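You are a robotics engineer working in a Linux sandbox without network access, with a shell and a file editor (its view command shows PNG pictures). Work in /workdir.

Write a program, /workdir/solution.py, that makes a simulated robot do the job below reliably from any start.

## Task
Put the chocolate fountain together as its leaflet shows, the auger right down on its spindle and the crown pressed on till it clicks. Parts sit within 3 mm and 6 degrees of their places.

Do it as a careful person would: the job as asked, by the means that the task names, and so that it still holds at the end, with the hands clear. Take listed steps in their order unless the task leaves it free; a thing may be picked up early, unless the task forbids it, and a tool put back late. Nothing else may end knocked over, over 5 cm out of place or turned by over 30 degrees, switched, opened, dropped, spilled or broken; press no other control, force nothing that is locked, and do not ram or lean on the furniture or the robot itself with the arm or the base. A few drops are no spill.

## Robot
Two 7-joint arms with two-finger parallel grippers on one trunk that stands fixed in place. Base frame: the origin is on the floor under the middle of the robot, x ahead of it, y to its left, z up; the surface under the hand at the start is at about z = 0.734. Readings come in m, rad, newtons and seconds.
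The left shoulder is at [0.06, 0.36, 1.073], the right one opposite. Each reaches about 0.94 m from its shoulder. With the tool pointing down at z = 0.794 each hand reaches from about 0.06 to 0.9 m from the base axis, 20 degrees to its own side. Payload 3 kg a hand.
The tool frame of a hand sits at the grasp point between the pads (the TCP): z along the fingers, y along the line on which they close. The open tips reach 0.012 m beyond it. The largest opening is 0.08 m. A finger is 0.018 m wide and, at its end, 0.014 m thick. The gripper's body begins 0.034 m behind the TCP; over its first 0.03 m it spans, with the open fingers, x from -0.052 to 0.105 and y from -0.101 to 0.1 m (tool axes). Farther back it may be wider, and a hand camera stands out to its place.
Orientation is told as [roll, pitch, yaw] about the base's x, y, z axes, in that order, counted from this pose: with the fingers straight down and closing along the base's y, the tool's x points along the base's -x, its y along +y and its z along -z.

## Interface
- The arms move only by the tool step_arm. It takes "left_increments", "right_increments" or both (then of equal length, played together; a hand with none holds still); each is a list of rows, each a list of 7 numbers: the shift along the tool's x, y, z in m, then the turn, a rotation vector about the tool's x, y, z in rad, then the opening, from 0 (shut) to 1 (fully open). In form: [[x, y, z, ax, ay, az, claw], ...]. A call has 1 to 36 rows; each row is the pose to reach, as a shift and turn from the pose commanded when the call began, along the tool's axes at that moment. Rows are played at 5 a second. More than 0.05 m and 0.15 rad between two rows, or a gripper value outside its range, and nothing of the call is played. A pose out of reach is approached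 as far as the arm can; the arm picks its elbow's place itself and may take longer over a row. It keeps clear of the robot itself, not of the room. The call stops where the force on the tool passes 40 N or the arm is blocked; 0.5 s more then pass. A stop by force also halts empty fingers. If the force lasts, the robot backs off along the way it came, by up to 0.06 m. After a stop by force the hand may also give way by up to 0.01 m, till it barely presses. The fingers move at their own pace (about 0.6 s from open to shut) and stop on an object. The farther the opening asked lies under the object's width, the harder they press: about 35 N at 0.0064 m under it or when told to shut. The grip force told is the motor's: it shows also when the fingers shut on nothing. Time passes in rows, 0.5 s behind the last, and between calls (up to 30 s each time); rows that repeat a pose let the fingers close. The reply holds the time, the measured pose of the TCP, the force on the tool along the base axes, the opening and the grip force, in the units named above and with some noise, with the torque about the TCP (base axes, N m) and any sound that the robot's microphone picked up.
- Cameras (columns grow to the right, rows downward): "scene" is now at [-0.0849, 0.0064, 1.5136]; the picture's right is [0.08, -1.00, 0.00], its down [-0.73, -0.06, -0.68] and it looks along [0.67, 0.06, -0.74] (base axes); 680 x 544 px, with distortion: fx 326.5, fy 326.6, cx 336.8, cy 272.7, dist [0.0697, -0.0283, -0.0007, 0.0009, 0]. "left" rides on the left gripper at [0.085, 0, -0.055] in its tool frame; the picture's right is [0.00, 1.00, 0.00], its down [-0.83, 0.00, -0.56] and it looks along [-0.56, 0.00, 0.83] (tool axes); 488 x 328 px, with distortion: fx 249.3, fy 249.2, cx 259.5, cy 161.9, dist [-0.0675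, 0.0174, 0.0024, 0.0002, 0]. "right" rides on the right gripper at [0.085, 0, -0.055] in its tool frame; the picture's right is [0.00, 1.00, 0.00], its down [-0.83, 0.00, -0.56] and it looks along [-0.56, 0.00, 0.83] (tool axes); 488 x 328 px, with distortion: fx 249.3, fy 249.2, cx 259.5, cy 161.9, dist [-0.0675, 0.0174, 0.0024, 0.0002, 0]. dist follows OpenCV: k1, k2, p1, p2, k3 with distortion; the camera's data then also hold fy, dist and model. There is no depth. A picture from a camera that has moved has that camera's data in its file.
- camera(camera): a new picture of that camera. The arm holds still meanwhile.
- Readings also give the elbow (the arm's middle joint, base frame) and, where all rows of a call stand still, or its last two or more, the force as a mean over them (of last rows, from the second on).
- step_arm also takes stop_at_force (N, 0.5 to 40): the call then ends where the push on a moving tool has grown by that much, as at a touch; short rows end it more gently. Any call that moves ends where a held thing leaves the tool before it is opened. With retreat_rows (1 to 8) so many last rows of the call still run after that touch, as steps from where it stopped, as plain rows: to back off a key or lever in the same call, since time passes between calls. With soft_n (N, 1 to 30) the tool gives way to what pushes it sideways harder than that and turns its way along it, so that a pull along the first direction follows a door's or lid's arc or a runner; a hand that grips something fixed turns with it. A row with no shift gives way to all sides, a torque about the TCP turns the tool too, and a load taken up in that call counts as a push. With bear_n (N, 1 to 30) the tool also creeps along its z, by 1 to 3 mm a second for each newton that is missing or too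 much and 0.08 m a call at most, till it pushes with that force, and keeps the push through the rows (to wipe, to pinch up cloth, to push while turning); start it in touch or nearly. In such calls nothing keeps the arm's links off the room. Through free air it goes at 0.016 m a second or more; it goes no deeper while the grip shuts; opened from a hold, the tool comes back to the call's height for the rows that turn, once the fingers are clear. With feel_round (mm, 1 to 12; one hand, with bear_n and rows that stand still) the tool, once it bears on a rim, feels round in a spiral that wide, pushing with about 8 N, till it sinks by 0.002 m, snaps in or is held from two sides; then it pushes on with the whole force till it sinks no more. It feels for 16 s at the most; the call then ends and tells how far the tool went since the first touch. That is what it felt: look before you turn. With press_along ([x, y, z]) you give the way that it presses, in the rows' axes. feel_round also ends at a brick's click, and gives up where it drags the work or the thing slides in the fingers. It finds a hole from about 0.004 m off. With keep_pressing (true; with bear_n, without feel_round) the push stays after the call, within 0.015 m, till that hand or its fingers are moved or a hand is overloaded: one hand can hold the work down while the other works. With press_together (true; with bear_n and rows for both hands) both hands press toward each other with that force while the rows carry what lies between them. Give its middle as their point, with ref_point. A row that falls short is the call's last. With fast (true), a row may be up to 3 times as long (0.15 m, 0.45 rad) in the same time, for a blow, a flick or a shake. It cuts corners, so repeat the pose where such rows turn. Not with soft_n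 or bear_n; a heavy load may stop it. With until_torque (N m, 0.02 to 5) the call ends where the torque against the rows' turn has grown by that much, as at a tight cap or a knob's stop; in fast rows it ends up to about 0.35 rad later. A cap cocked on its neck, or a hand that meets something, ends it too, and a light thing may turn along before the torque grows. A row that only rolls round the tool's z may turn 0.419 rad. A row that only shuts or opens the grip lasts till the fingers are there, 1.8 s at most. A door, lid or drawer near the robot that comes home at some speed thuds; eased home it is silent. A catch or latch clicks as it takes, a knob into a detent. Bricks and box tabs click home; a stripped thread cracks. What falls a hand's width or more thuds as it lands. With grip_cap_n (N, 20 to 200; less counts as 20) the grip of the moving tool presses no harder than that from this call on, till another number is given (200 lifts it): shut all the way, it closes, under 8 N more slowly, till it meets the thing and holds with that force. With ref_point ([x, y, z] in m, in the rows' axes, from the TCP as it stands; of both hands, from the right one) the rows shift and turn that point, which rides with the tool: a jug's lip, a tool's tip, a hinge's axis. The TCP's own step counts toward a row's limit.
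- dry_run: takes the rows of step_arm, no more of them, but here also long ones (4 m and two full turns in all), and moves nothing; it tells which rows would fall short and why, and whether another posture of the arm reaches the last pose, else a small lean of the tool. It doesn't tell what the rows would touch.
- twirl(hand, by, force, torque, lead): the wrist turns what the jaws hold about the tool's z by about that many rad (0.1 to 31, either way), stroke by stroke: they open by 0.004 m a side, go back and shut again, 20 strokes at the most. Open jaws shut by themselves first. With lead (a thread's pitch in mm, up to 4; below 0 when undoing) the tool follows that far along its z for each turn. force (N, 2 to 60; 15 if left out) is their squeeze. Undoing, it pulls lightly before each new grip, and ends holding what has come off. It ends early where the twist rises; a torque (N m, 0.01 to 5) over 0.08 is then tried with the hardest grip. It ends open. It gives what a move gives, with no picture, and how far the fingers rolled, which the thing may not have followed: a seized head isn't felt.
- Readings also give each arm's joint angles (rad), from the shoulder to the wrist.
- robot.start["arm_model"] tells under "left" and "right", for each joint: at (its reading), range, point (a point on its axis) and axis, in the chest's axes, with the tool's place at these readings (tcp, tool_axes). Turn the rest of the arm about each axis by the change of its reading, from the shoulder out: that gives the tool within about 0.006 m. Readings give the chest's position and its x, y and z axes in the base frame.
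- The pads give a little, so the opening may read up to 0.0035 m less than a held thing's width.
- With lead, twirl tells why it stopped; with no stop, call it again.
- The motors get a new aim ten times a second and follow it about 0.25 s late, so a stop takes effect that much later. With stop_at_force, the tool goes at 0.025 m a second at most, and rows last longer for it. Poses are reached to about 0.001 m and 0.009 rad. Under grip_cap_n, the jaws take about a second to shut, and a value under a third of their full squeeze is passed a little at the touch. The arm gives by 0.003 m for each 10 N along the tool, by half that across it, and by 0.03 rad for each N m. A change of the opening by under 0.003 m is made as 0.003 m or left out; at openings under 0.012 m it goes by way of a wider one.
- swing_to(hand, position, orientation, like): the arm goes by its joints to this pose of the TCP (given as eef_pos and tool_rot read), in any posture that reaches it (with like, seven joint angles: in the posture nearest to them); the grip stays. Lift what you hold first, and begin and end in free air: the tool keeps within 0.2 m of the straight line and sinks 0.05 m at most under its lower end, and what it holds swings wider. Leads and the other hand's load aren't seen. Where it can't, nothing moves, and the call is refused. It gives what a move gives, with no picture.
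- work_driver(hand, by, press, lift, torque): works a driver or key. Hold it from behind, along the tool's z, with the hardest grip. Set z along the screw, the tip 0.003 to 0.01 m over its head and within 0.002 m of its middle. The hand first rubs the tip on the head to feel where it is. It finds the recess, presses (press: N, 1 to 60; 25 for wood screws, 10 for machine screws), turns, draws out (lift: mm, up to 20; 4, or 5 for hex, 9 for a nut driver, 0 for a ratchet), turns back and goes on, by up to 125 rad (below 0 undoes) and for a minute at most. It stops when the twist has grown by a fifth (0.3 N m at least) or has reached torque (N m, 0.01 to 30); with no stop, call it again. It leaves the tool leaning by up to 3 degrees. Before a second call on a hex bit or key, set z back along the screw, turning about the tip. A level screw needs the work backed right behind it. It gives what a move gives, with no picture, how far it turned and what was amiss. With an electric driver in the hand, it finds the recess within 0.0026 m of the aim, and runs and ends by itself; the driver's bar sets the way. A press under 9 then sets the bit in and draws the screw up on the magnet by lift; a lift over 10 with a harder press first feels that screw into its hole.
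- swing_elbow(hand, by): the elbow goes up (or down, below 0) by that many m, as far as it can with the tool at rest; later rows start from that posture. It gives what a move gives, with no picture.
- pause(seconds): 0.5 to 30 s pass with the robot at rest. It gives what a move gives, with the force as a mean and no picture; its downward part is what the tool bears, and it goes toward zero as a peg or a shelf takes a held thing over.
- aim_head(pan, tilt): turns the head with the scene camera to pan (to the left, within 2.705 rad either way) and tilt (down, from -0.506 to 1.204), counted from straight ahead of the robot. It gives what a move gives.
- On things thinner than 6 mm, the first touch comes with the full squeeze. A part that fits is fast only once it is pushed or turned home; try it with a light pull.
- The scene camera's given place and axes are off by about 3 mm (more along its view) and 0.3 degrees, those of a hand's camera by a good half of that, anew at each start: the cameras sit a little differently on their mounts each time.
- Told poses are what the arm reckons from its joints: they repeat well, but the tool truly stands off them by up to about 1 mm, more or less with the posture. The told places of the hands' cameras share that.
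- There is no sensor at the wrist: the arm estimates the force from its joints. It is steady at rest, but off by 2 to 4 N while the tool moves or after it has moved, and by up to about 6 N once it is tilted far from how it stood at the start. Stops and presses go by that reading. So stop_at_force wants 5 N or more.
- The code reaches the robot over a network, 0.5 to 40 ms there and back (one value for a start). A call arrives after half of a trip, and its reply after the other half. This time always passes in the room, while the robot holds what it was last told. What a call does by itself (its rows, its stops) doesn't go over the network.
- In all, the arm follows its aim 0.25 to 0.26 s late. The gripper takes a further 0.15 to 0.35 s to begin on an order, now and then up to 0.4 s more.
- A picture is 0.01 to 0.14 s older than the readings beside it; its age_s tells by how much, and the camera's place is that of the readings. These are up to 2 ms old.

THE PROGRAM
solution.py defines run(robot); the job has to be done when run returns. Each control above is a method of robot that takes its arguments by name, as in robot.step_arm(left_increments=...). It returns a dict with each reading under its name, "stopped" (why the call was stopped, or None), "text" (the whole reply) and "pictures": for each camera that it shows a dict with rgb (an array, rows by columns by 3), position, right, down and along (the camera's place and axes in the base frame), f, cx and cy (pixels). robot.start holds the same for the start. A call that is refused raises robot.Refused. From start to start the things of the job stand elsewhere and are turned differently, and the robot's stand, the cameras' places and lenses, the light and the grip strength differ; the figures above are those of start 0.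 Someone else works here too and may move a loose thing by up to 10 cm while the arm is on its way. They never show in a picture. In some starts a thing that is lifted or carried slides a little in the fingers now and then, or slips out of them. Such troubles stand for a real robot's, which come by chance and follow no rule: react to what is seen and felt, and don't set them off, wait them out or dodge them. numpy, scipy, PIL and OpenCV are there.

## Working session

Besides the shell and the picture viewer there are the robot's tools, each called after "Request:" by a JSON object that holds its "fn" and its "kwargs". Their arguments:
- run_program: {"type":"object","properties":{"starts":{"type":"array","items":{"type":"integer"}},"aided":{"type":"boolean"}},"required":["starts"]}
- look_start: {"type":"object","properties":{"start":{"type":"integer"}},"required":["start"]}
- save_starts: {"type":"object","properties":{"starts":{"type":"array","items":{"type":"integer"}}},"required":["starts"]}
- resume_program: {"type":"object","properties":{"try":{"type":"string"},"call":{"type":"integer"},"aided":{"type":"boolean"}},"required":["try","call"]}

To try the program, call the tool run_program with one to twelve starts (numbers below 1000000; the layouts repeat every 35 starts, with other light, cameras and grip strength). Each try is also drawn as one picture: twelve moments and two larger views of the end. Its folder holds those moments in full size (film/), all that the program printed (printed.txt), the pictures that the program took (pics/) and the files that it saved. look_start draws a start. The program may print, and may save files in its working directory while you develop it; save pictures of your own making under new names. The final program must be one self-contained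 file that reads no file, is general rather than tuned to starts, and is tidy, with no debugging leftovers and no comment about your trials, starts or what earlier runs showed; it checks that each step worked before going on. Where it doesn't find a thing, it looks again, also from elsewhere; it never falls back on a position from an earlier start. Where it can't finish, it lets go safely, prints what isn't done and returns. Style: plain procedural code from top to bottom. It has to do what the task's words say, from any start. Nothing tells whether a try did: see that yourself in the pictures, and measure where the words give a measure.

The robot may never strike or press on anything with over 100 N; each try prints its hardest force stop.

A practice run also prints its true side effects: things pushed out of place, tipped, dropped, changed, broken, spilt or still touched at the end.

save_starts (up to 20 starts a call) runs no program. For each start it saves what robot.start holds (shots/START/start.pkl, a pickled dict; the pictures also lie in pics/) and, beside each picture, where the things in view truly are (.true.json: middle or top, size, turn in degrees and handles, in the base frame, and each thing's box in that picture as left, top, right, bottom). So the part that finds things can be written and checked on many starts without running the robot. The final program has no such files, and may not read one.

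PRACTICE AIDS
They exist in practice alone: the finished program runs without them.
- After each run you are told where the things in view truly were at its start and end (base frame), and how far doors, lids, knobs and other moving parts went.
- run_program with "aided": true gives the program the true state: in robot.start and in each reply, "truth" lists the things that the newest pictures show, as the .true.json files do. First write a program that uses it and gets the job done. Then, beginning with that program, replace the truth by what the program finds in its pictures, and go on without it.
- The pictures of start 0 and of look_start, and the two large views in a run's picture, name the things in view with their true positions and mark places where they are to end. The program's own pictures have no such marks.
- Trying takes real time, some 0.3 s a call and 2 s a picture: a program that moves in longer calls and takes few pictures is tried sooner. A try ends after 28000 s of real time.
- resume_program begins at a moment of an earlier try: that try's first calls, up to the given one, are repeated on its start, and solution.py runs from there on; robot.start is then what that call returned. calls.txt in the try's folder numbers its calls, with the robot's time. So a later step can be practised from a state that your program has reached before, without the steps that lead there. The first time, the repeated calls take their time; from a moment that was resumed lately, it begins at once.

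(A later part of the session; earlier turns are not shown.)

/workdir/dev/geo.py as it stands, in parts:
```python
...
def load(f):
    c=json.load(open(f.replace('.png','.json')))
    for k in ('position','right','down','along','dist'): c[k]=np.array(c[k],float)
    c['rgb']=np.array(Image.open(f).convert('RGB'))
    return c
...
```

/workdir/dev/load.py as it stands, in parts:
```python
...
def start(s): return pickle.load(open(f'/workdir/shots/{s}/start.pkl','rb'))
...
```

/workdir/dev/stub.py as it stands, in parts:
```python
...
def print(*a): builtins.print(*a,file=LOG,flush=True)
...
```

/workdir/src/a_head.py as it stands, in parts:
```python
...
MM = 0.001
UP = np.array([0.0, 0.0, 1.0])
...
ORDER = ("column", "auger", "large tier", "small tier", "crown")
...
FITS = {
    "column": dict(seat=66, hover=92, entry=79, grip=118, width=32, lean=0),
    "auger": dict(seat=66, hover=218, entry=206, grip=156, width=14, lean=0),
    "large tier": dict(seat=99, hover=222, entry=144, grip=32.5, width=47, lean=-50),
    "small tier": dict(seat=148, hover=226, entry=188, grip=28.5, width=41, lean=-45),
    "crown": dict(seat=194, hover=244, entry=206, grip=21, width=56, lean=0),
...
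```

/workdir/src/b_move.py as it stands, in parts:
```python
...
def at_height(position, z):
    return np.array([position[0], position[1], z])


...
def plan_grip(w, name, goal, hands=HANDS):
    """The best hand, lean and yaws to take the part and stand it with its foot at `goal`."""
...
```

```bash
cd /workdir && cat dev/wrap.py dev/stub.py dev/stub2.py dev/load.py dev/show.py
```

```text
# ---- development only
import pickle, sys as _sys, traceback as _tb, zlib
TN={'base':'fountain base','stand':'auger stand','column':'fountain column','auger':'fountain auger','large tier':'large fountain tier','small tier':'small fountain tier','crown':'fountain crown','leaflet':'fountain leaflet'}
np.set_printoptions(precision=2,suppress=True,linewidth=200)
_LOG=open('log.txt','w'); _REC=[]; _T={}
def log(*a): print(*a,file=_LOG,flush=True)
class Spy:
    def __init__(s,robot):
        s.r=robot; s.start=robot.start; s.Refused=robot.Refused; s.reading=robot.start; s.upd(robot.start)
    def upd(s,r):
        T={t['name']:t for t in r.get('truth',[])}
        _T.update({n:T[t] for n,t in TN.items() if t in T}); s.fresh=[n for n in TN if TN[n] in T]
    def __getattr__(s,k):
        def call(**kw):
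            st=[f for f in _tb.extract_stack()[:-1] if f.name not in('run','wrapped','<listcomp>','play','follow','look')]
            try: r=getattr(s.r,k)(**kw)
            except s.Refused as e: log('    REFUSED',k,st[-1].name,str(e)[:200]); raise
            if k=='camera':
                s.upd(r); c=kw['camera']; _T['fresh']=s.fresh
                _REC.append(dict(tag=st[-1].name,name=_T.get('part'),cam=c,pic=r['pictures'][c],reading={a:b for a,b in s.reading.items() if a not in('pictures','truth','arm_model','text')},T=dict(_T),fresh=s.fresh))
                log(f'   pic {len(_REC)-1} {c} {st[-1].name}')
            elif 'time' in r:
                s.reading=r
                if r['stopped'] or r.get('heard'): log('    STOP',st[-2].name,st[-1].name,str(r['stopped'])[:60],r.get('heard',''),r['left_force'],r['right_force'])
            return r
        return call
def _trace(n,fmt):
    f=globals()[n]
    def wrapped(*a,**k):
        r=f(*a,**k); o=fmt(r,*a,**k)
        if o: log(o)
        return r
    globals()[n]=wrapped
def _err(name,pose):
    t=_T.get(name); c=pose[0]+pose[1]*BULK[name][-1][2]*MM/2; tilt=np.degrees(np.arccos(np.clip(pose[1][2],-1,1)))
    return f"tilt {tilt:.1f} "+(f"err {(c-t['centre'])/MM} true tilt {t['tilt']}{'' if name in _T['fresh'] else ' (stale)'}" if t else f"at {c/MM}")
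_run=run
def run(robot):
    try: _run(Spy(robot))
    except Exception: log(_tb.format_exc()); raise
    finally: pickle.dump(_REC,open('rec.pkl','wb'))
import pickle
TN={'base':'fountain base','stand':'auger stand','column':'fountain column','auger':'fountain auger','large tier':'large fountain tier','small tier':'small fountain tier','crown':'fountain crown','leaflet':'fountain leaflet'}
REC=[]
import builtins
LOG=open('log.txt','w')
def print(*a): builtins.print(*a,file=LOG,flush=True)
def shot(robot,w,cam,tag,name=None):
    r=robot.camera(camera=cam)
    T={t['name']:t for t in (robot.start['truth'] if tag=='survey' else [])+r['truth']}
    if tag=='survey': w['things']['stand']=(at_height(T[TN['auger']]['centre'],w['table']),UP)
    for n,tn in TN.items():
        if tn in T and n in w['T'] and n!=name and np.linalg.norm(np.subtract(T[tn]['centre'],w['T'][n]['centre']))>0.006: print('  OTHER MOVED',n,tag,name,np.round(np.subtract(T[tn]['centre'],w['T'][n]['centre']),3))
    for n,tn in TN.items():
        if tn in T:
            t=T[tn]; w['T'][n]=t
            if n=='leaflet':
                a=np.radians(t['yaw']+90); b=np.array([np.cos(a),np.sin(a),0]); w['leaflet']=(np.array(t['centre'])-b*0.0965,b)
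            else: w['things'][n]=(np.array(t['centre'])-UP*t['size'][2]/2,UP)
    REC.append(dict(tag=tag,name=name,cam=cam,pic=r['pictures'][cam],reading={k:v for k,v in w['reading'].items() if k not in('pictures','truth')},T=dict(w['T']),fresh=[n for n in TN if TN[n] in T],placed=list(w['placed'])))
    return w['T'].get(name)
def holds(w,hand,name): return abs(w['reading'][hand+'_finger_gap']-FITS[name]['width']*MM)<0.005
def lowest(w,hand,name,foot):
    p,R=tool_pose(w,hand); pts=p+hand_points(0.08,3)@R.T
    full=foot[2]-w['table']-FITS[name]['seat']*MM
    for d in np.arange(0,full,MM):
        if min(distance_to(n,w['things'][n],pts-d*UP).min() for n in ('column','auger'))<2*MM: return d,full
    return full+2*MM,full
def do(robot,w,name):
    F=FITS[name]
    for attempt in range(5):
        goal=w['things']['base'][0]+F['seat']*MM*UP
        plan=plan_grip(w,name,goal)
        if plan is None: print('NOPLAN',name); return False
        h=plan['hand']; print(name,h,'lean',round(np.degrees(plan['lean'])),'cost %.2f'%plan['cost'],np.round(plan['joints'],2),'t',w['reading']['time'])
        park(robot,w,HANDS[1-HANDS.index(h)]); rise(robot,w,h)
        f0=w['things'][name][0]; gh=grip_height(name,plan['lean'])
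        p=f0+gh*UP-PAD*plan['take'][:,2]
        if not swing(robot,w,h,at_height(p,w['table']+TRAVEL_HEIGHT),plan['take'],plan['joints']): print('  swing short',w['reading']['stopped'])
        shot(robot,w,h,'high',name)
        if np.linalg.norm(w['things'][name][0]-f0)>0.004: print('  MOVED (high)',w['things'][name][0]-f0); continue
        if not move_to(robot,w,h,p+0.06*UP): print('  short',w['reading']['text'][-300:])
        shot(robot,w,h,'near',name)
        if np.linalg.norm(w['things'][name][0]-f0)>0.004: print('  MOVED (near)',w['things'][name][0]-f0); continue
        w['opening'][h]=open_gap(name)/FULL_GAP
        if not feel_along(robot,w,h,p-tool_pose(w,h)[0],step=5*MM,force=8): print('  TOUCH on approach',tool_pose(w,h)[0]-p)
        shot(robot,w,h,'at',name)
        if np.linalg.norm(w['things'][name][0]-f0)>0.004: print('  MOVED (at)',w['things'][name][0]-f0); continue
        set_gap(robot,w,h,0)
        shot(robot,w,h,'grip',name)
        p,R=tool_pose(w,h); rel=(w['things'][name][0]-p)@R; t0=w['reading']['time']
        zc=w['table']+(0.100 if name=='column' else 0.220 if name=='auger' else 0.246)
        phase='carry'; ok=carry(robot,w,h,name,(rel,UP@R),at_height(goal,zc),plan['put'])
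        if holds(w,h,name):
            if not ok: print('  short',w['reading']['text'][-300:])
            shot(robot,w,h,'over',name)
            goal=w['things']['base'][0]+F['seat']*MM*UP
            phase='hover'; ok=move_to(robot,w,h,tool_pose(w,h)[0]+at_height(goal,w['table']+F['hover']*MM)-w['things'][name][0],step=0.01)
        if not holds(w,h,name):
            q=tool_pose(w,h)[0]; dt=w['reading']['time']-t0
            set_gap(robot,w,h,0.08); rise(robot,w,h); shot(robot,w,h,'lost',name); park(robot,w,h); t=shot(robot,w,'scene','lost',name)
            print('  LOST',name,phase,'rose',np.round((q-p)*1000),'dt %.1f'%dt,'now',np.round((np.array(t['centre'])-f0)*1000),'tilt',t['tilt'],'from base',np.round((np.array(t['centre'])-w['things']['base'][0])*1000),'hand',np.round(np.linalg.norm((q-goal)[:2])*1000),w['heard'])
            if t['tilt']>5: return False
            continue
        t=shot(robot,w,h,'hover',name)
        p,R=tool_pose(w,h); slid=(w['things'][name][0]-p)-R@rel
        if np.linalg.norm(slid)>0.002 or t['tilt']>1: print('  SLID',name,np.round(slid*1000,1),'tilt',t['tilt'])
        tgt=w['things']['base' if name=='column' else 'column'][0]
        move_to(robot,w,h,p+(tgt-w['things'][name][0])*[1,1,0])
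        foot=at_height(tgt,w['things'][name][0][2]); off=tool_pose(w,h)[0][2]-foot[2]
        def height(): return (tool_pose(w,h)[0][2]-off-w['table'])/MM
        end=F['seat']-3
        if 'tier' in name:
            d,full=lowest(w,h,name,foot); print('  model allows down to',round(height()-d/MM),'seat',F['seat'])
        for k in range(7):
            free=True
            for zt,st in ((F['entry']+4,5),(F['entry']-5,2),(F['seat']+(13 if name=='auger' else 4),5),(end,2)):
                if free and height()>zt+0.5: free=feel_along(robot,w,h,-(height()-zt)*MM*UP,step=st*MM)
            print('  down to %.1f'%height(),'seat',F['seat'],w['reading'][h+'_force'],free,holds(w,h,name))
            if abs(height()-F['entry'])>3 or not holds(w,h,name): break
            shot(robot,w,h,'stuck',name)
            e=[np.array([np.cos(j*2.1+(j>2)),np.sin(j*2.1+(j>2)),0])*MM*(j>=0) for j in (k-1,k)]
            move_to(robot,w,h,tool_pose(w,h)[0]+3*MM*UP+e[1]-e[0])
        shot(robot,w,h,'down',name)
        if name=='auger':
            for k,sg in enumerate((1,1,-1,-1,-1,-1,1,1)):
                if height()<F['seat']+2: break
                p,R=tool_pose(w,h)
                play(robot,w,h,np.zeros((8,3)),np.outer(np.arange(1,9)/8,UP*0.3*sg),bear_n=4,press_along=(-UP@R).tolist(),ref_point=[0,0,PAD])
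                print('   turn',k,'%.1f'%height(),w['reading'][h+'_force'],w['reading']['stopped'])
        if name=='crown':
            for f in (15,30):
                p,R=tool_pose(w,h)
                if 'snap' not in w['heard']: play(robot,w,h,np.zeros((6,3)),bear_n=f,press_along=(-UP@R).tolist())
                print('   press',f,'%.1f'%height(),w['reading'][h+'_force'],w['heard'])
        set_gap(robot,w,h,open_gap(name))
        w['opening'][h]=1.
        move_to(robot,w,h,tool_pose(w,h)[0]+0.05*UP)
        w['placed'].append(name)
        t=shot(robot,w,h,'check',name)
        err=(w['things'][name][0]-w['things']['base'][0])/MM-F['seat']*UP
        print('  RESULT',name,np.round(err),t['tilt'],w['heard']); w['heard']=''
        rise(robot,w,h); shot(robot,w,h,'checkhigh',name)
        return np.abs(err).max()<3
def run(robot):
    s=robot.start
    w=dict(reading=s,heard='',opening=dict(left=1.,right=1.),arms=s['arm_model'],chest=np.array(s['chest position']),things={},T={},leaflet=None,placed=[])
    w['table']=[t for t in s['truth'] if t['name']=='fountain base'][0]['foot_top_z'][0]
    try:
        for h in HANDS: park(robot,w,h)
        shot(robot,w,'scene','survey')
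        for h in HANDS: shot(robot,w,h,'park')
        if w['leaflet'] is None: print('no leaflet')
        for name in ORDER:
            if not do(robot,w,name): print('FAILED',name); break
        for h in HANDS: park(robot,w,h)
        shot(robot,w,'scene','end')
    finally:
        pickle.dump(REC,open('rec.pkl','wb'))


def run(robot):
    s=robot.start
    w={"reading":s,"heard":"","opening":dict(left=1.,right=1.),"arms":s['arm_model'],"chest":np.array(s['chest position']),"things":{},"leaflet":None,"table":TABLE_GUESS,"pad views":dict(left=[],right=[]),"mount":{h:np.zeros(3) for h in HANDS}}
    for h in HANDS: park(robot,w,h)
    V=[look(robot,w,'scene')]
    w['things']['base']=search(w,V,'base',[(TABLE_GUESS,UP)],np.array([.65,.05,0]),.45,4*MM)[0][0]
    m,w['leaflet']=find_leaflet(w,V[0]); side=np.cross(UP,w['leaflet'][1])
    for o in (.19,0,-.19): V+=look_down_at(robot,w,w['things']['base'][0]+o*side,0.5,V)
    log(m,len(V))
import sys,pickle,json,glob,time
sys.path.insert(0,'/workdir/dev')
from show import show
ZOOM=2
for f in sorted(glob.glob('/workdir/src/*.py')): exec(compile(open(f).read(),f,'exec'))
def start(s): return pickle.load(open(f'/workdir/shots/{s}/start.pkl','rb'))
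def rec(n): return pickle.load(open(f'/workdir/runs/{n}/rec.pkl','rb'))
np.set_printoptions(precision=2,suppress=True,linewidth=170)
import os
def view_of(r,mounts=None):
    v=make_view(r['pic'])
    if r['cam']!='scene':
        v['tool']=tool_pose(r,r['cam'])
        if mounts is not None:
            v['eye']=v['eye']+v['tool'][1]@mounts[r['cam']]
            mask_fingers(v,r['reading'][r['cam']+'_finger_gap'])
    return v
def mounts_of(R): return {h:mount_error([in_tool_frame(view_of(r)) for r in [r for r in R if r['cam']==h and r['reading'][h+'_finger_gap']>0.0795][:3]]) for h in HANDS if any(r['cam']==h for r in R)}
def truth(r,n):
    t=r['T'][n]; return (np.array(t['centre'])-UP*t['size'][2]/2,UP)
def draw(v,things,z=1,edges=False,crop=None):
    im=np.clip(v['rgb'],0,255) if not edges else (np.clip(np.linalg.norm(v['edges'],axis=2),0,1)*255)[...,None].repeat(3,2)
    im=(im*np.where(v['free'][...,None]>0,1,[.8,.8,1])).astype(np.uint8)
    Q=[];A=[]
    for n,pose in things:
        P,T,W=outline(n,pose,v['eye']); Q+=list(project(v,pose[0]+P)); A+=list((sample(v,layer_for(n),pose[0]+P)*expected_edges(v,pose[0]+P,T,np.ones(len(P)))).sum(1))
    Q=np.array(Q).reshape(-1,2); o=np.zeros(2); size=(int(im.shape[1]*z),int(im.shape[0]*z))
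    if crop:
        z=crop/(np.ptp(Q,axis=0).max()*1.1+10); o=(Q.max(0)+Q.min(0))/2-crop/2/z; size=(crop,crop)
    im=cv2.warpAffine(im,np.array([[z,0,-o[0]*z],[0,z,-o[1]*z]]),size,flags=cv2.INTER_CUBIC)
    for q,a in zip(Q,A):
        if np.abs(q).max()<1e4: cv2.circle(im,tuple(((q-o)*z*16).astype(int)),14,(0,255,0) if a>.4 else (255,0,0),-1,cv2.LINE_AA,4)
    return im
import sys,pickle,numpy as np
from PIL import Image, ImageDraw
def show(items,out,cols,scale=1):
    ims=[]
    for rgb,label,rot in items:
        im=Image.fromarray(np.ascontiguousarray(rgb))
        if rot: im=im.rotate(180)
        im=im.resize((int(im.width*scale),int(im.height*scale)),Image.LANCZOS)
        ImageDraw.Draw(im).text((3,3),label,fill=(255,255,0))
        ims.append(im)
    w=max(i.width for i in ims);h=max(i.height for i in ims)
    M=Image.new('RGB',(w*cols,h*((len(ims)+cols-1)//cols)))
    for k,im in enumerate(ims): M.paste(im,(k%cols*w,k//cols*h))
    M.save(out)
if __name__=='__main__':
    R=pickle.load(open(f'runs/{sys.argv[1]}/rec.pkl','rb'))
    tags=sys.argv[2].split(',')
    show([(r['pic']['rgb'],f"{i} {r['tag']} {r['name']} {r['cam']}",r['cam']!='scene') for i,r in enumerate(R) if r['tag'] in tags],'/tmp/a.png',int(sys.argv[3]),float(sys.argv[4]))
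```

```bash
cd /workdir && cat dev/s4.py dev/h1.py dev/tplan.py; ls runs | tr '\n' ' '; df -h . | tail -1; du -sh runs
```

```text
from load import *
runs=sorted(os.path.basename(os.path.dirname(f)) for f in glob.glob('runs/010*/rec.pkl')); items=[]
for rn in runs:
    R=rec(rn); M=mounts_of(R); V=[view_of(r,M) for r in R]; r=R[-1]; t0=time.time()
    w=dict(things={},leaflet=None,table=TABLE_GUESS)
    b=search(w,V[:1],'base',[(TABLE_GUESS,UP)],np.array([.65,.05,0]),.45,4*MM)[0][0]
    b,m=search(w,V[1:],'base',[(z,UP) for z in TABLE_GUESS+np.arange(-24,25,4)*MM],b[0],.03,2*MM)[0]
    b,m=fit(V[1:],'base',b,{},(2,2,5))
    w['things']['base']=b; w['table']=b[0][2]
    V=[anchored(w,v) for v in V]; ml,w['leaflet']=find_leaflet(w,V[0])
    o=f"{rn[4:]} base {(b[0]-truth(r,'base')[0])/MM} {m:.2f} L{ml:.2f}|"
    for n in ('large tier','small tier','column','stand','crown'):
        F=search(w,V,n,[(w['table'],UP)],b[0],.42)
        w['things'][n]=F[0][0]
        e=np.linalg.norm((F[0][0][0]-truth(r,n)[0])[:2])/MM
        second=max([m for p,m in F if np.linalg.norm(p[0]-F[0][0][0])>.02])
        o+=f" {n[:5]} e{e:.1f} {F[0][1]:.2f}/{second:.2f}"
    print(o,'%.1fs'%(time.time()-t0))
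    if len(items)<12: items+=[(draw(v,list(w['things'].items()),z=.66),rn,1) for v in V[1:]]
show(items,'/tmp/a.png',3,1)
from load import *
runs=sorted(os.path.basename(os.path.dirname(f)) for f in glob.glob('runs/00[89]*/rec.pkl')); D={}; rng=np.random.default_rng(1)
def add(k,rn,n,pose,m,r):
    t=r['T'][n]; c=pose[0]+pose[1]*BULK[n][-1][2]*MM/2-(.0005*UP if n=='base' else 0)
    D.setdefault(k,[]).append((rn,[*((c-t['centre'])/MM),np.degrees(np.arccos(min(1,pose[1][2])))-t['tilt'],m]))
for rn in runs:
    R=rec(rn); M=mounts_of(R); held=None
    for r in R:
        n=r['name']; tag=r['tag']
        if n and r['T'][n]['tilt']>20 or (rn[4:] in('start8','start13') and n=='small tier'): continue
        if tag not in('near','at','grip','over','hover','down','check') or n not in r['fresh']: continue
        v=view_of(r,M); th={k:truth(r,k) for k in PROFILES if k in r['T']}; p,F=v['tool']; g=FITS[n]['grip']*MM
        if tag in('near','at','check'):
            e=rng.uniform(-1,1,3)*(3 if tag=='near' else 1.5)*MM
            near=v if tag=='near' else near
            pose,m=fit([v]+[near]*(tag=='at'),n,(th[n][0]+e,UP),th,(5,5,4) if tag=='near' else (3,3,3) if tag=='at' else (2,2,12)); add((tag,n),rn,n,pose,m,r)
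            if tag=='at': held=((pose[0]-p)@F*[1,0,1],UP@F)
            if tag!='check':
                pose,m=fit([v],n,(th[n][0]+unit(e*[1,1,0])*rng.uniform(.015,.04),UP),th,(5,5,4)); add(('false'+tag,n),rn,n,th[n],m,r)
        elif held:
            held,m=fit([in_tool_frame(v)],n,held,{},(5,1,12),(0,6,0),g,480); pose=(p+F@held[0],F@held[1]); add((tag,n),rn,n,pose,m,r)
            if tag in('over','hover'):
                th[n]=pose; k='base' if n=='column' else 'column'
                pose,m=fit([v],k,(th[k][0]+rng.uniform(-2,2,3)*[MM,MM,0],UP),th,(4,4,0)); add((tag+' tower',n),rn,k,pose,m,r)
for k in sorted(D):
    A=np.array([a for _,a in D[k]]); bad=(np.abs(A[:,:3]).max(1)>2)|(np.abs(A[:,3])>1.5)
    print(k,len(A),'mean',A[~bad].mean(0),'sd',A[~bad].std(0)[:4],'m %.2f..%.2f'%(A[~bad,4].min(initial=9),A[:,4].max()))
    for j in np.flatnonzero(bad)[:5]: print('      ',D[k][j][0],A[j])
import sys,time,json,pickle; sys.path.insert(0,'.')
from solution import *
for s in range(35):
    st=pickle.load(open(f'shots/{s}/start.pkl','rb'))
    T={}
    for c in ['scene','left','right']:
        for t in json.load(open(f'shots/{s}/pics/000_{c}.true.json'))['things']: T.setdefault(t['name'],t)
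    w=dict(reading=st,arms=st['arm_model'],chest=np.array(st['chest position']),things={},leaflet=None,table=T['fountain base']['foot_top_z'][0])
    for n,tn in TN.items():
        if tn in T:
            t=T[tn]
            if n=='leaflet':
                a=np.radians(t['yaw']+90); b=np.array([np.cos(a),np.sin(a),0]); w['leaflet']=(np.array(t['centre'])-b*0.0965,b)
            else: w['things'][n]=(np.array(t['centre'])-UP*t['size'][2]/2,UP)
    o=f'{s:2d} '; t0=time.time()
    for n in ORDER:
        g=w['things']['base'][0]+FITS[n]['seat']*MM*UP
        p=plan_grip(w,n,g)
        o+=f"{n[:5]}:"+(f"{p['hand'][0]}{np.degrees(p['lean']):4.0f} c{p['cost']:.1f} q5{p['joints'][4]:+.1f} | " if p else 'NONE | ')
        w['things'][n]=(g,UP)
    print(o,'%.1f'%(time.time()-t0),flush=True)
002_start1 004_start0 005_start0 006_start0 006_start11 006_start31 006_start34 007_start0 008_start0 008_start1 008_start2 008_start3 009_start10 009_start11 009_start12 009_start13 009_start2 009_start3 009_start4 009_start5 009_start6 009_start7 009_start8 009_start9 010_start47 010_start49 010_start50 010_start51 010_start52 010_start53 010_start54 010_start55 010_start56 010_start57 010_start58 010_start59 /dev/vda        252G  3.2G   79G   4% /
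766M	runs
```

View /workdir/start0/pics/000_scene.png

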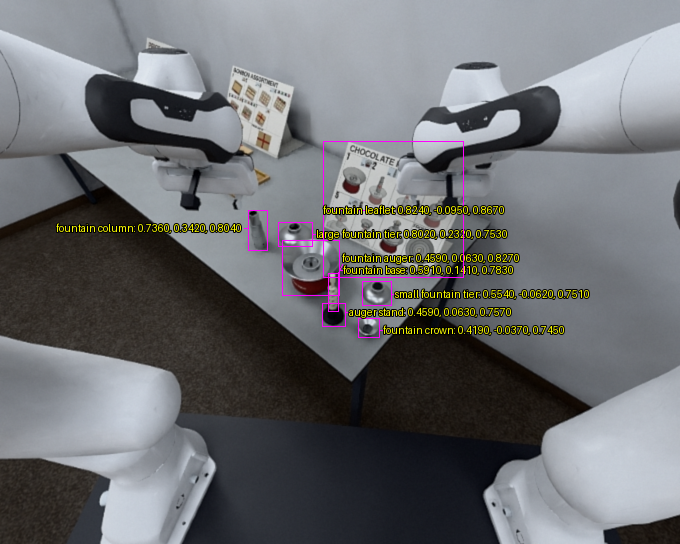

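```bash
cd /workdir && cat > dev/tplan.py <<'EOF'
from load import *
TN={'base':'fountain base','stand':'auger stand','column':'fountain column','auger':'fountain auger','large tier':'large fountain tier','small tier':'small fountain tier','crown':'fountain crown','leaflet':'fountain leaflet'}
def world(s):
    st=start(s); T={}
    for c in ['scene','left','right']:
        for t in json.load(open(f'shots/{s}/pics/000_{c}.true.json'))['things']: T.setdefault(t['name'],t)
    w=dict(reading=st,arms=st['arm_model'],chest=np.array(st['chest position']),things={},leaflet=None,table=T['fountain base']['foot_top_z'][0],failed=[])
    for n,tn in TN.items():
        if tn in T:
            t=T[tn]
            if n=='leaflet':
                a=np.radians(t['yaw']+90); b=np.array([np.cos(a),np.sin(a),0]); w['leaflet']=(np.array(t['centre'])-b*0.0965,b)
            else: w['things'][n]=(np.array(t['centre'])-UP*t['size'][2]/2,UP)
    w['things'].setdefault('stand',(at_height(w['things']['auger'][0],w['table']),UP))
    w['T']=T
    return w
if __name__=='__main__':
  for s in range(35):
    w=world(s); o=f'{s:2d} '; t0=time.time()
    for n in ORDER:
        g=w['things']['base'][0]+FITS[n]['seat']*MM*UP
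        p=plan_grip(w,n,g)
        if not p or abs(np.degrees(p['lean'])-FITS[n]['lean'])>6 or p['cost']>1: o+=f"{n[:5]}:"+(f"{p['hand'][0]}{np.degrees(p['lean']):4.0f} c{p['cost']:.1f} | " if p else 'NONE | ')
        w['things'][n]=(g,UP)
    if len(o)>4: print(o,'%.1f'%(time.time()-t0),flush=True)
EOF
python3 dev/tplan.py; cat runs/009_start4/log.txt | cut -c1-170
```

```text
 3 colum:l -28 c1.7 |  3.4
 6 large:l -28 c3.4 |  3.4
 7 crown:l -15 c0.8 |  3.3
 9 crown:l  15 c0.8 |  3.2
12 crown:r -28 c1.4 |  3.3
15 colum:l  15 c0.8 | small:r -38 c0.6 |  3.5
16 colum:l  15 c0.8 | large:NONE |  3.4
23 large:l -50 c1.2 | small:l -38 c0.4 |  3.8
27 large:l -50 c1.0 |  3.5
no leaflet
column left lean 0 cost 0.04 [-0.04  0.6   0.    1.18  0.    1.36 -1.61] t 6.3
  down to 65.6 seat 66 [0.0, -0.6, 2.4] False True
  RESULT column [ 0.  0. -0.] 0 
auger left lean 0 cost 0.21 [ 0.34  0.    0.    2.04  0.    1.09 -3.06] t 29.9
  down to 66.9 seat 66 [-0.5, 0.4, -1.4] False True
  RESULT auger [0. 0. 0.] 0 
large tier left lean -50 cost 0.81 [-0.15  0.86  0.11  0.95  0.82  1.07  1.68] t 59.1
  model allows down to 133 seat 99
  down to 100.0 seat 99 [0.0, 0.9, 0.5] False True
  RESULT large tier [ 1.  1. -0.] 0 
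small tier left lean -45 cost 0.37 [ 0.86  0.77 -0.08  1.01 -0.69  1.61 -1.24] t 93.6
  model allows down to 146 seat 148
  down to 148.8 seat 148 [1.1, 1.2, 1.0] False True
  RESULT small tier [1. 1. 0.] 0 
crown left lean 0 cost 0.21 [ 0.6  -0.01  0.    2.06  0.    1.09 -3.06] t 123.5
  MOVED (at) [ 0.039 -0.034  0.   ]
crown left lean 0 cost 0.17 [ 0.61  0.14  0.    1.87  0.    1.13 -3.05] t 133.1
  LOST crown carry rose [69. 44. 89.] dt 2.2 now [81. 58. 11.] tilt 0 from base [-127.  -78.   11.] hand 168.0 
crown left lean 0 cost 0.76 [0.46 0.26 0.   1.7  0.   1.18 0.99] t 155.4
  SLID crown [ 0.2  0.  -1.3] tilt 4
  down to 197.1 seat 194 [-1.1, 0.4, 2.1] False True
   press 15 195.3 [-2.0, 0.2, 13.9] 
   press 30 195.0 [-7.9, 2.0, 29.9] 
  RESULT crown [1. 0. 2.] 0 
```

```bash
cd /workdir && grep -h "LOST\|SLID\|MOVED" runs/00[89]*/log.txt runs/008*/printed.txt | cut -c1-190
```

```text
  LOST auger carry rose [33.  1. 50.] dt 1.7 now [ 0.  0. 85.] tilt 0 from base [-182.   -6.   93.] hand 148.0 
  LOST large tier carry rose [ -23. -135.   28.] dt 2.1 now [-12. -64.  19.] tilt 0 from base [ 47. 253.  19.] hand 189.0 
  LOST large tier carry rose [-16. -85.  39.] dt 1.8 now [ -2. -18.  19.] tilt 0 from base [ 45. 235.  19.] hand 174.0 
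  SLID column [  9.2  30.6 -14.7] tilt 29
  SLID large tier [-0.8  0.3 -2.2] tilt 2
  OTHER MOVED column hover small tier [0.01  0.007 0.003]
  OTHER MOVED auger hover small tier [0.011 0.008 0.001]
  OTHER MOVED large tier hover small tier [0.007 0.005 0.003]
  SLID small tier [-9.  -1.8  3.8] tilt 53
  OTHER MOVED column down small tier [0.012 0.007 0.   ]
  OTHER MOVED auger down small tier [ 0.016  0.008 -0.002]
  OTHER MOVED large tier down small tier [0.01  0.005 0.001]
  LOST column carry rose [-35. -98.  42.] dt 2.1 now [  9. -85.  22.] tilt 90 from base [ 92. 147.  22.] hand 143.0 
  LOST auger carry rose [56. 58. 51.] dt 1.9 now [ 0.  0. 85.] tilt 0 from base [-160. -164.   93.] hand 148.0 
  MOVED (at) [-0.087 -0.008  0.   ]
  MOVED (at) [ 0.039 -0.034  0.   ]
  LOST crown carry rose [69. 44. 89.] dt 2.2 now [81. 58. 11.] tilt 0 from base [-127.  -78.   11.] hand 168.0 
  SLID crown [ 0.2  0.  -1.3] tilt 4
  LOST auger carry rose [33. 18. 49.] dt 1.6 now [ 0.  0. 85.] tilt 0 from base [-205. -106.   93.] hand 193.0 
  OTHER MOVED column hover small tier [0.009 0.018 0.003]
  OTHER MOVED auger hover small tier [0.012 0.023 0.   ]
  OTHER MOVED large tier hover small tier [0.007 0.013 0.004]
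  SLID small tier [-0.5 -0.8  0. ] tilt 2
  OTHER MOVED column down small tier [ 0.006  0.012 -0.001]
  OTHER MOVED auger down small tier [ 0.006  0.014 -0.001]
  OTHER MOVED large tier down small tier [0.004 0.009 0.003]
  OTHER MOVED column check small tier [-0.006 -0.012  0.001]
  OTHER MOVED auger check small tier [-0.006 -0.014  0.004]
  OTHER MOVED large tier check small tier [-0.004 -0.009 -0.003]
  MOVED (at) [0.027 0.043 0.   ]
  LOST column carry rose [ -54. -149.  114.] dt 4.9 now [46. -1. 22.] tilt 90 
  LOST crown carry rose [126.  90. 250.] dt 5.6 now [-326.  290. -707.] tilt 69 thudthud
```

```bash
cd /workdir && for r in 009_start8 009_start13 009_start11; do echo == $r; grep -v OTHER runs/$r/log.txt | tail -7 | cut -c1-400; tail -12 runs/$r/calls.txt | cut -c1-170; done; python3 dev/show.py 009_start13 grip,over,hover 4 0.7
```

```text
== 009_start8
chest axes: [[1.0, 0.0, 0.0], [0.0, 1.0, 0.0], [0.0, 0.0, 1.0]]
head pan, tilt: [0.035, 0.89]
  SLID small tier [-0.5 -0.8  0. ] tilt 2
  model allows down to 146 seat 148
  down to 202.2 seat 148 [-3.5, -1.0, 0.5] False True
  RESULT small tier [ 2.  0. 16.] 62 
FAILED small tier
88 113.6 s camera
89 114.5 s step_arm
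90 116.4 s step_arm
91 116.4 s camera
92 117.6 s step_arm
93 118.7 s step_arm
94 118.7 s camera
95 119.6 s step_arm
96 119.6 s camera
97 120.5 s step_arm
98 125.5 s swing_to
99 125.5 s camera
== 009_start13
chest axes: [[1.0, 0.0, 0.0], [0.0, 1.0, 0.0], [0.0, 0.0, 1.0]]
head pan, tilt: [-0.086, 0.887]
  SLID small tier [-9.  -1.8  3.8] tilt 53
  model allows down to 173 seat 148
  down to 201.5 seat 148 [-1.5, -1.4, 0.1] False True
  RESULT small tier [-60. -22. -61.] 130 
FAILED small tier
89 115.9 s camera
90 116.9 s step_arm
91 119.1 s step_arm
92 119.1 s camera
93 120.2 s step_arm
94 121.5 s step_arm
95 121.5 s camera
96 122.4 s step_arm
97 122.4 s camera
98 123.4 s step_arm
99 128.1 s swing_to
100 128.1 s camera
== 009_start11
  down to 78.9 seat 66 [-0.4, -0.3, 0.4] False True
  down to 78.6 seat 66 [-0.7, 0.3, 0.8] False True
  down to 78.8 seat 66 [-0.2, -1.0, -1.5] False True
  down to 78.8 seat 66 [0.3, -0.5, 0.5] False True
  down to 78.3 seat 66 [-0.2, -0.5, 1.0] False True
  RESULT column [-11. -44. -28.] 82 
FAILED column
37 35.4 s step_arm
38 36.9 s step_arm
39 36.9 s camera
40 37.8 s step_arm
41 37.8 s camera
42 38.7 s step_arm
43 39.8 s step_arm
44 39.8 s camera
45 41.1 s step_arm
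46 41.1 s camera
47 43.1 s swing_to
48 43.1 s camera
```

View /tmp/a.png

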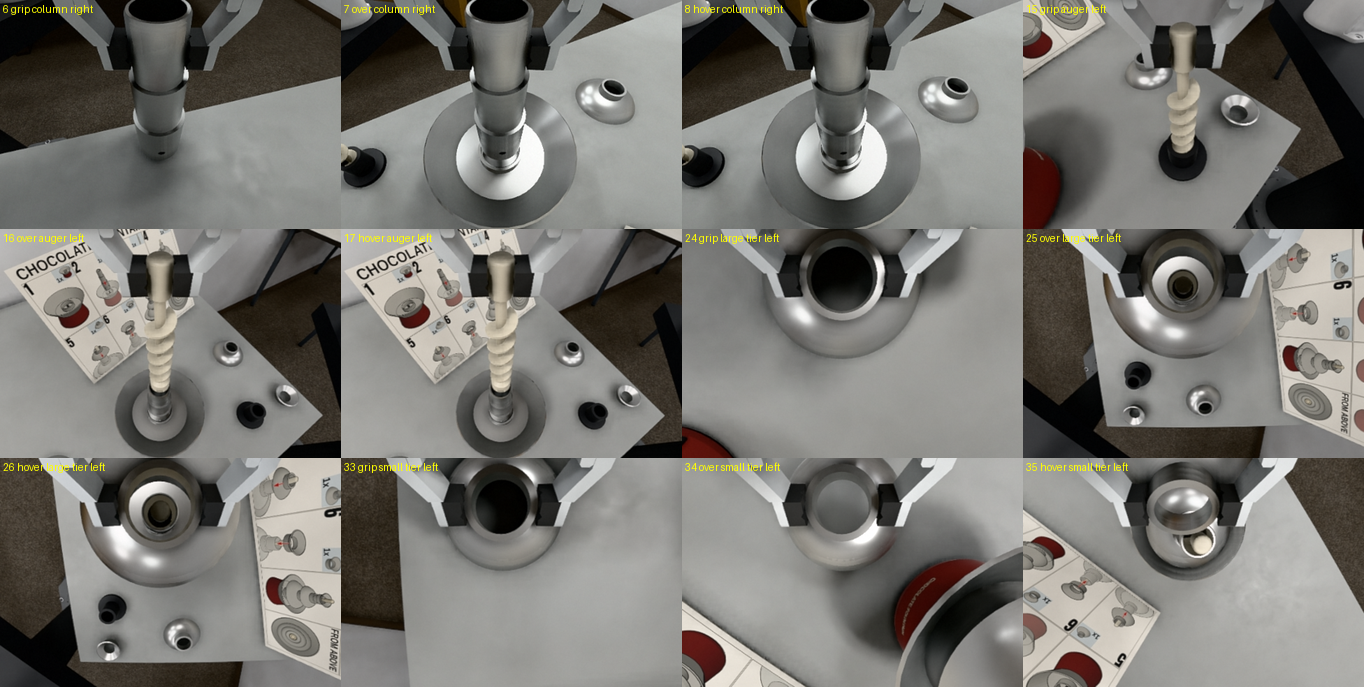

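```bash
cd /workdir && for r in 009_start8 009_start13 009_start11; do echo == $r; grep -n -B1 -A3 short runs/$r/log.txt | cut -c1-300; done; python3 - <<'EOF'
import pickle
for rn,n in (('009_start8','small tier'),('009_start13','small tier'),('009_start11','column')):
    R=pickle.load(open(f'runs/{rn}/rec.pkl','rb'))
    for r in R:
        if r['name']==n and r['tag'] in('grip','over'):
            h=r['cam']; g=r['reading']
            print(rn,r['tag'],g['time'],g['stopped'],g[h+'_eef_pos'],g[h+'_tool_rot'],g[h+'_force'],g[h+'_joint angles'],'base',r['T']['base']['centre'], r['T'][n]['centre'], r['T'][n]['tilt'])
            if r['tag']=='over': print(g['text'][:300].split('time')[0])
EOF
```

```text
== 009_start8
11-small tier left lean -45 cost 0.51 [ 1.1   0.49 -0.06  1.5  -0.8   1.27 -1.28] t 93.4
12:  swing short None
13:  short joint angles: [-0.129, -0.833, 0.0, 2.588, -0.005, 1.386, -0.129]
14-right_elbow: [-0.117, -0.3369, 1.347]
15-left joints allow a turn about the tool's z of: [5.061, -0.524]
16-chest position: [-0.0001, 0.0, 1.0729]
== 009_start13
13-small tier left lean -45 cost 0.36 [ 1.14  0.65 -0.07  1.21 -0.7   1.57 -1.17] t 93.6
14:  swing short None
15:  short nt angles: [-0.124, -0.833, -0.005, 2.588, -0.005, 1.386, -0.126]
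16-right_elbow: [-0.1169, -0.338, 1.347]
17-left joints allow a turn about the tool's z of: [5.236, -0.349]
18-chest position: [0.0001, 0.0, 1.073]
== 009_start11
009_start8 grip 106.3 None [0.5144, -0.1746, 0.7576] [0.058, 0.83, 2.438] [-3.5, 0.8, 1.3] [1.784, 1.299, -0.925, 1.688, 2.51, 0.396, 1.672] base [0.651, -0.008, 0.771] [0.515, -0.175, 0.739] 0
009_start8 over 109.6 None [0.5751, -0.098, 0.8848] [0.054, 0.805, -3.051] [-3.2, -0.4, -1.2] [1.354, 1.049, -0.656, 1.241, 2.862, -0.572, 1.381] base [0.651, -0.008, 0.771] [0.575, -0.098, 0.866] 2

009_start13 grip 107.0 None [0.4964, -0.1889, 0.7606] [0.061, 0.827, 2.484] [0.8, 0.0, -0.3] [1.796, 1.278, -0.89, 1.656, 2.485, 0.302, 1.719] base [0.648, 0.039, 0.774] [0.497, -0.19, 0.742] 0
009_start13 over 110.4 None [0.5609, -0.092, 0.8075] [0.063, 0.8, -2.962] [-0.8, -0.8, 0.1] [1.374, 1.213, -0.654, 1.196, 2.852, -0.571, 1.574] base [0.648, 0.039, 0.774] [0.561, -0.093, 0.789] 2

009_start11 grip 14.3 None [0.6727, 0.1377, 0.8593] [0.002, 0.0, -1.571] [0.4, 0.1, 1.4] [0.337, 0.579, 0.012, 1.817, -0.01, 0.744, -1.216] base [0.509, 0.097, 0.787] [0.673, 0.138, 0.808] 0
009_start11 over 17.6 None [0.5089, 0.0972, 0.9594] [-0.003, 0.0, -1.833] [-0.8, 0.5, -0.5] [0.396, 0.072, 0.134, 2.293, -0.012, 0.782, -1.295] base [0.509, 0.097, 0.787] [0.518, 0.128, 0.894] 29
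```

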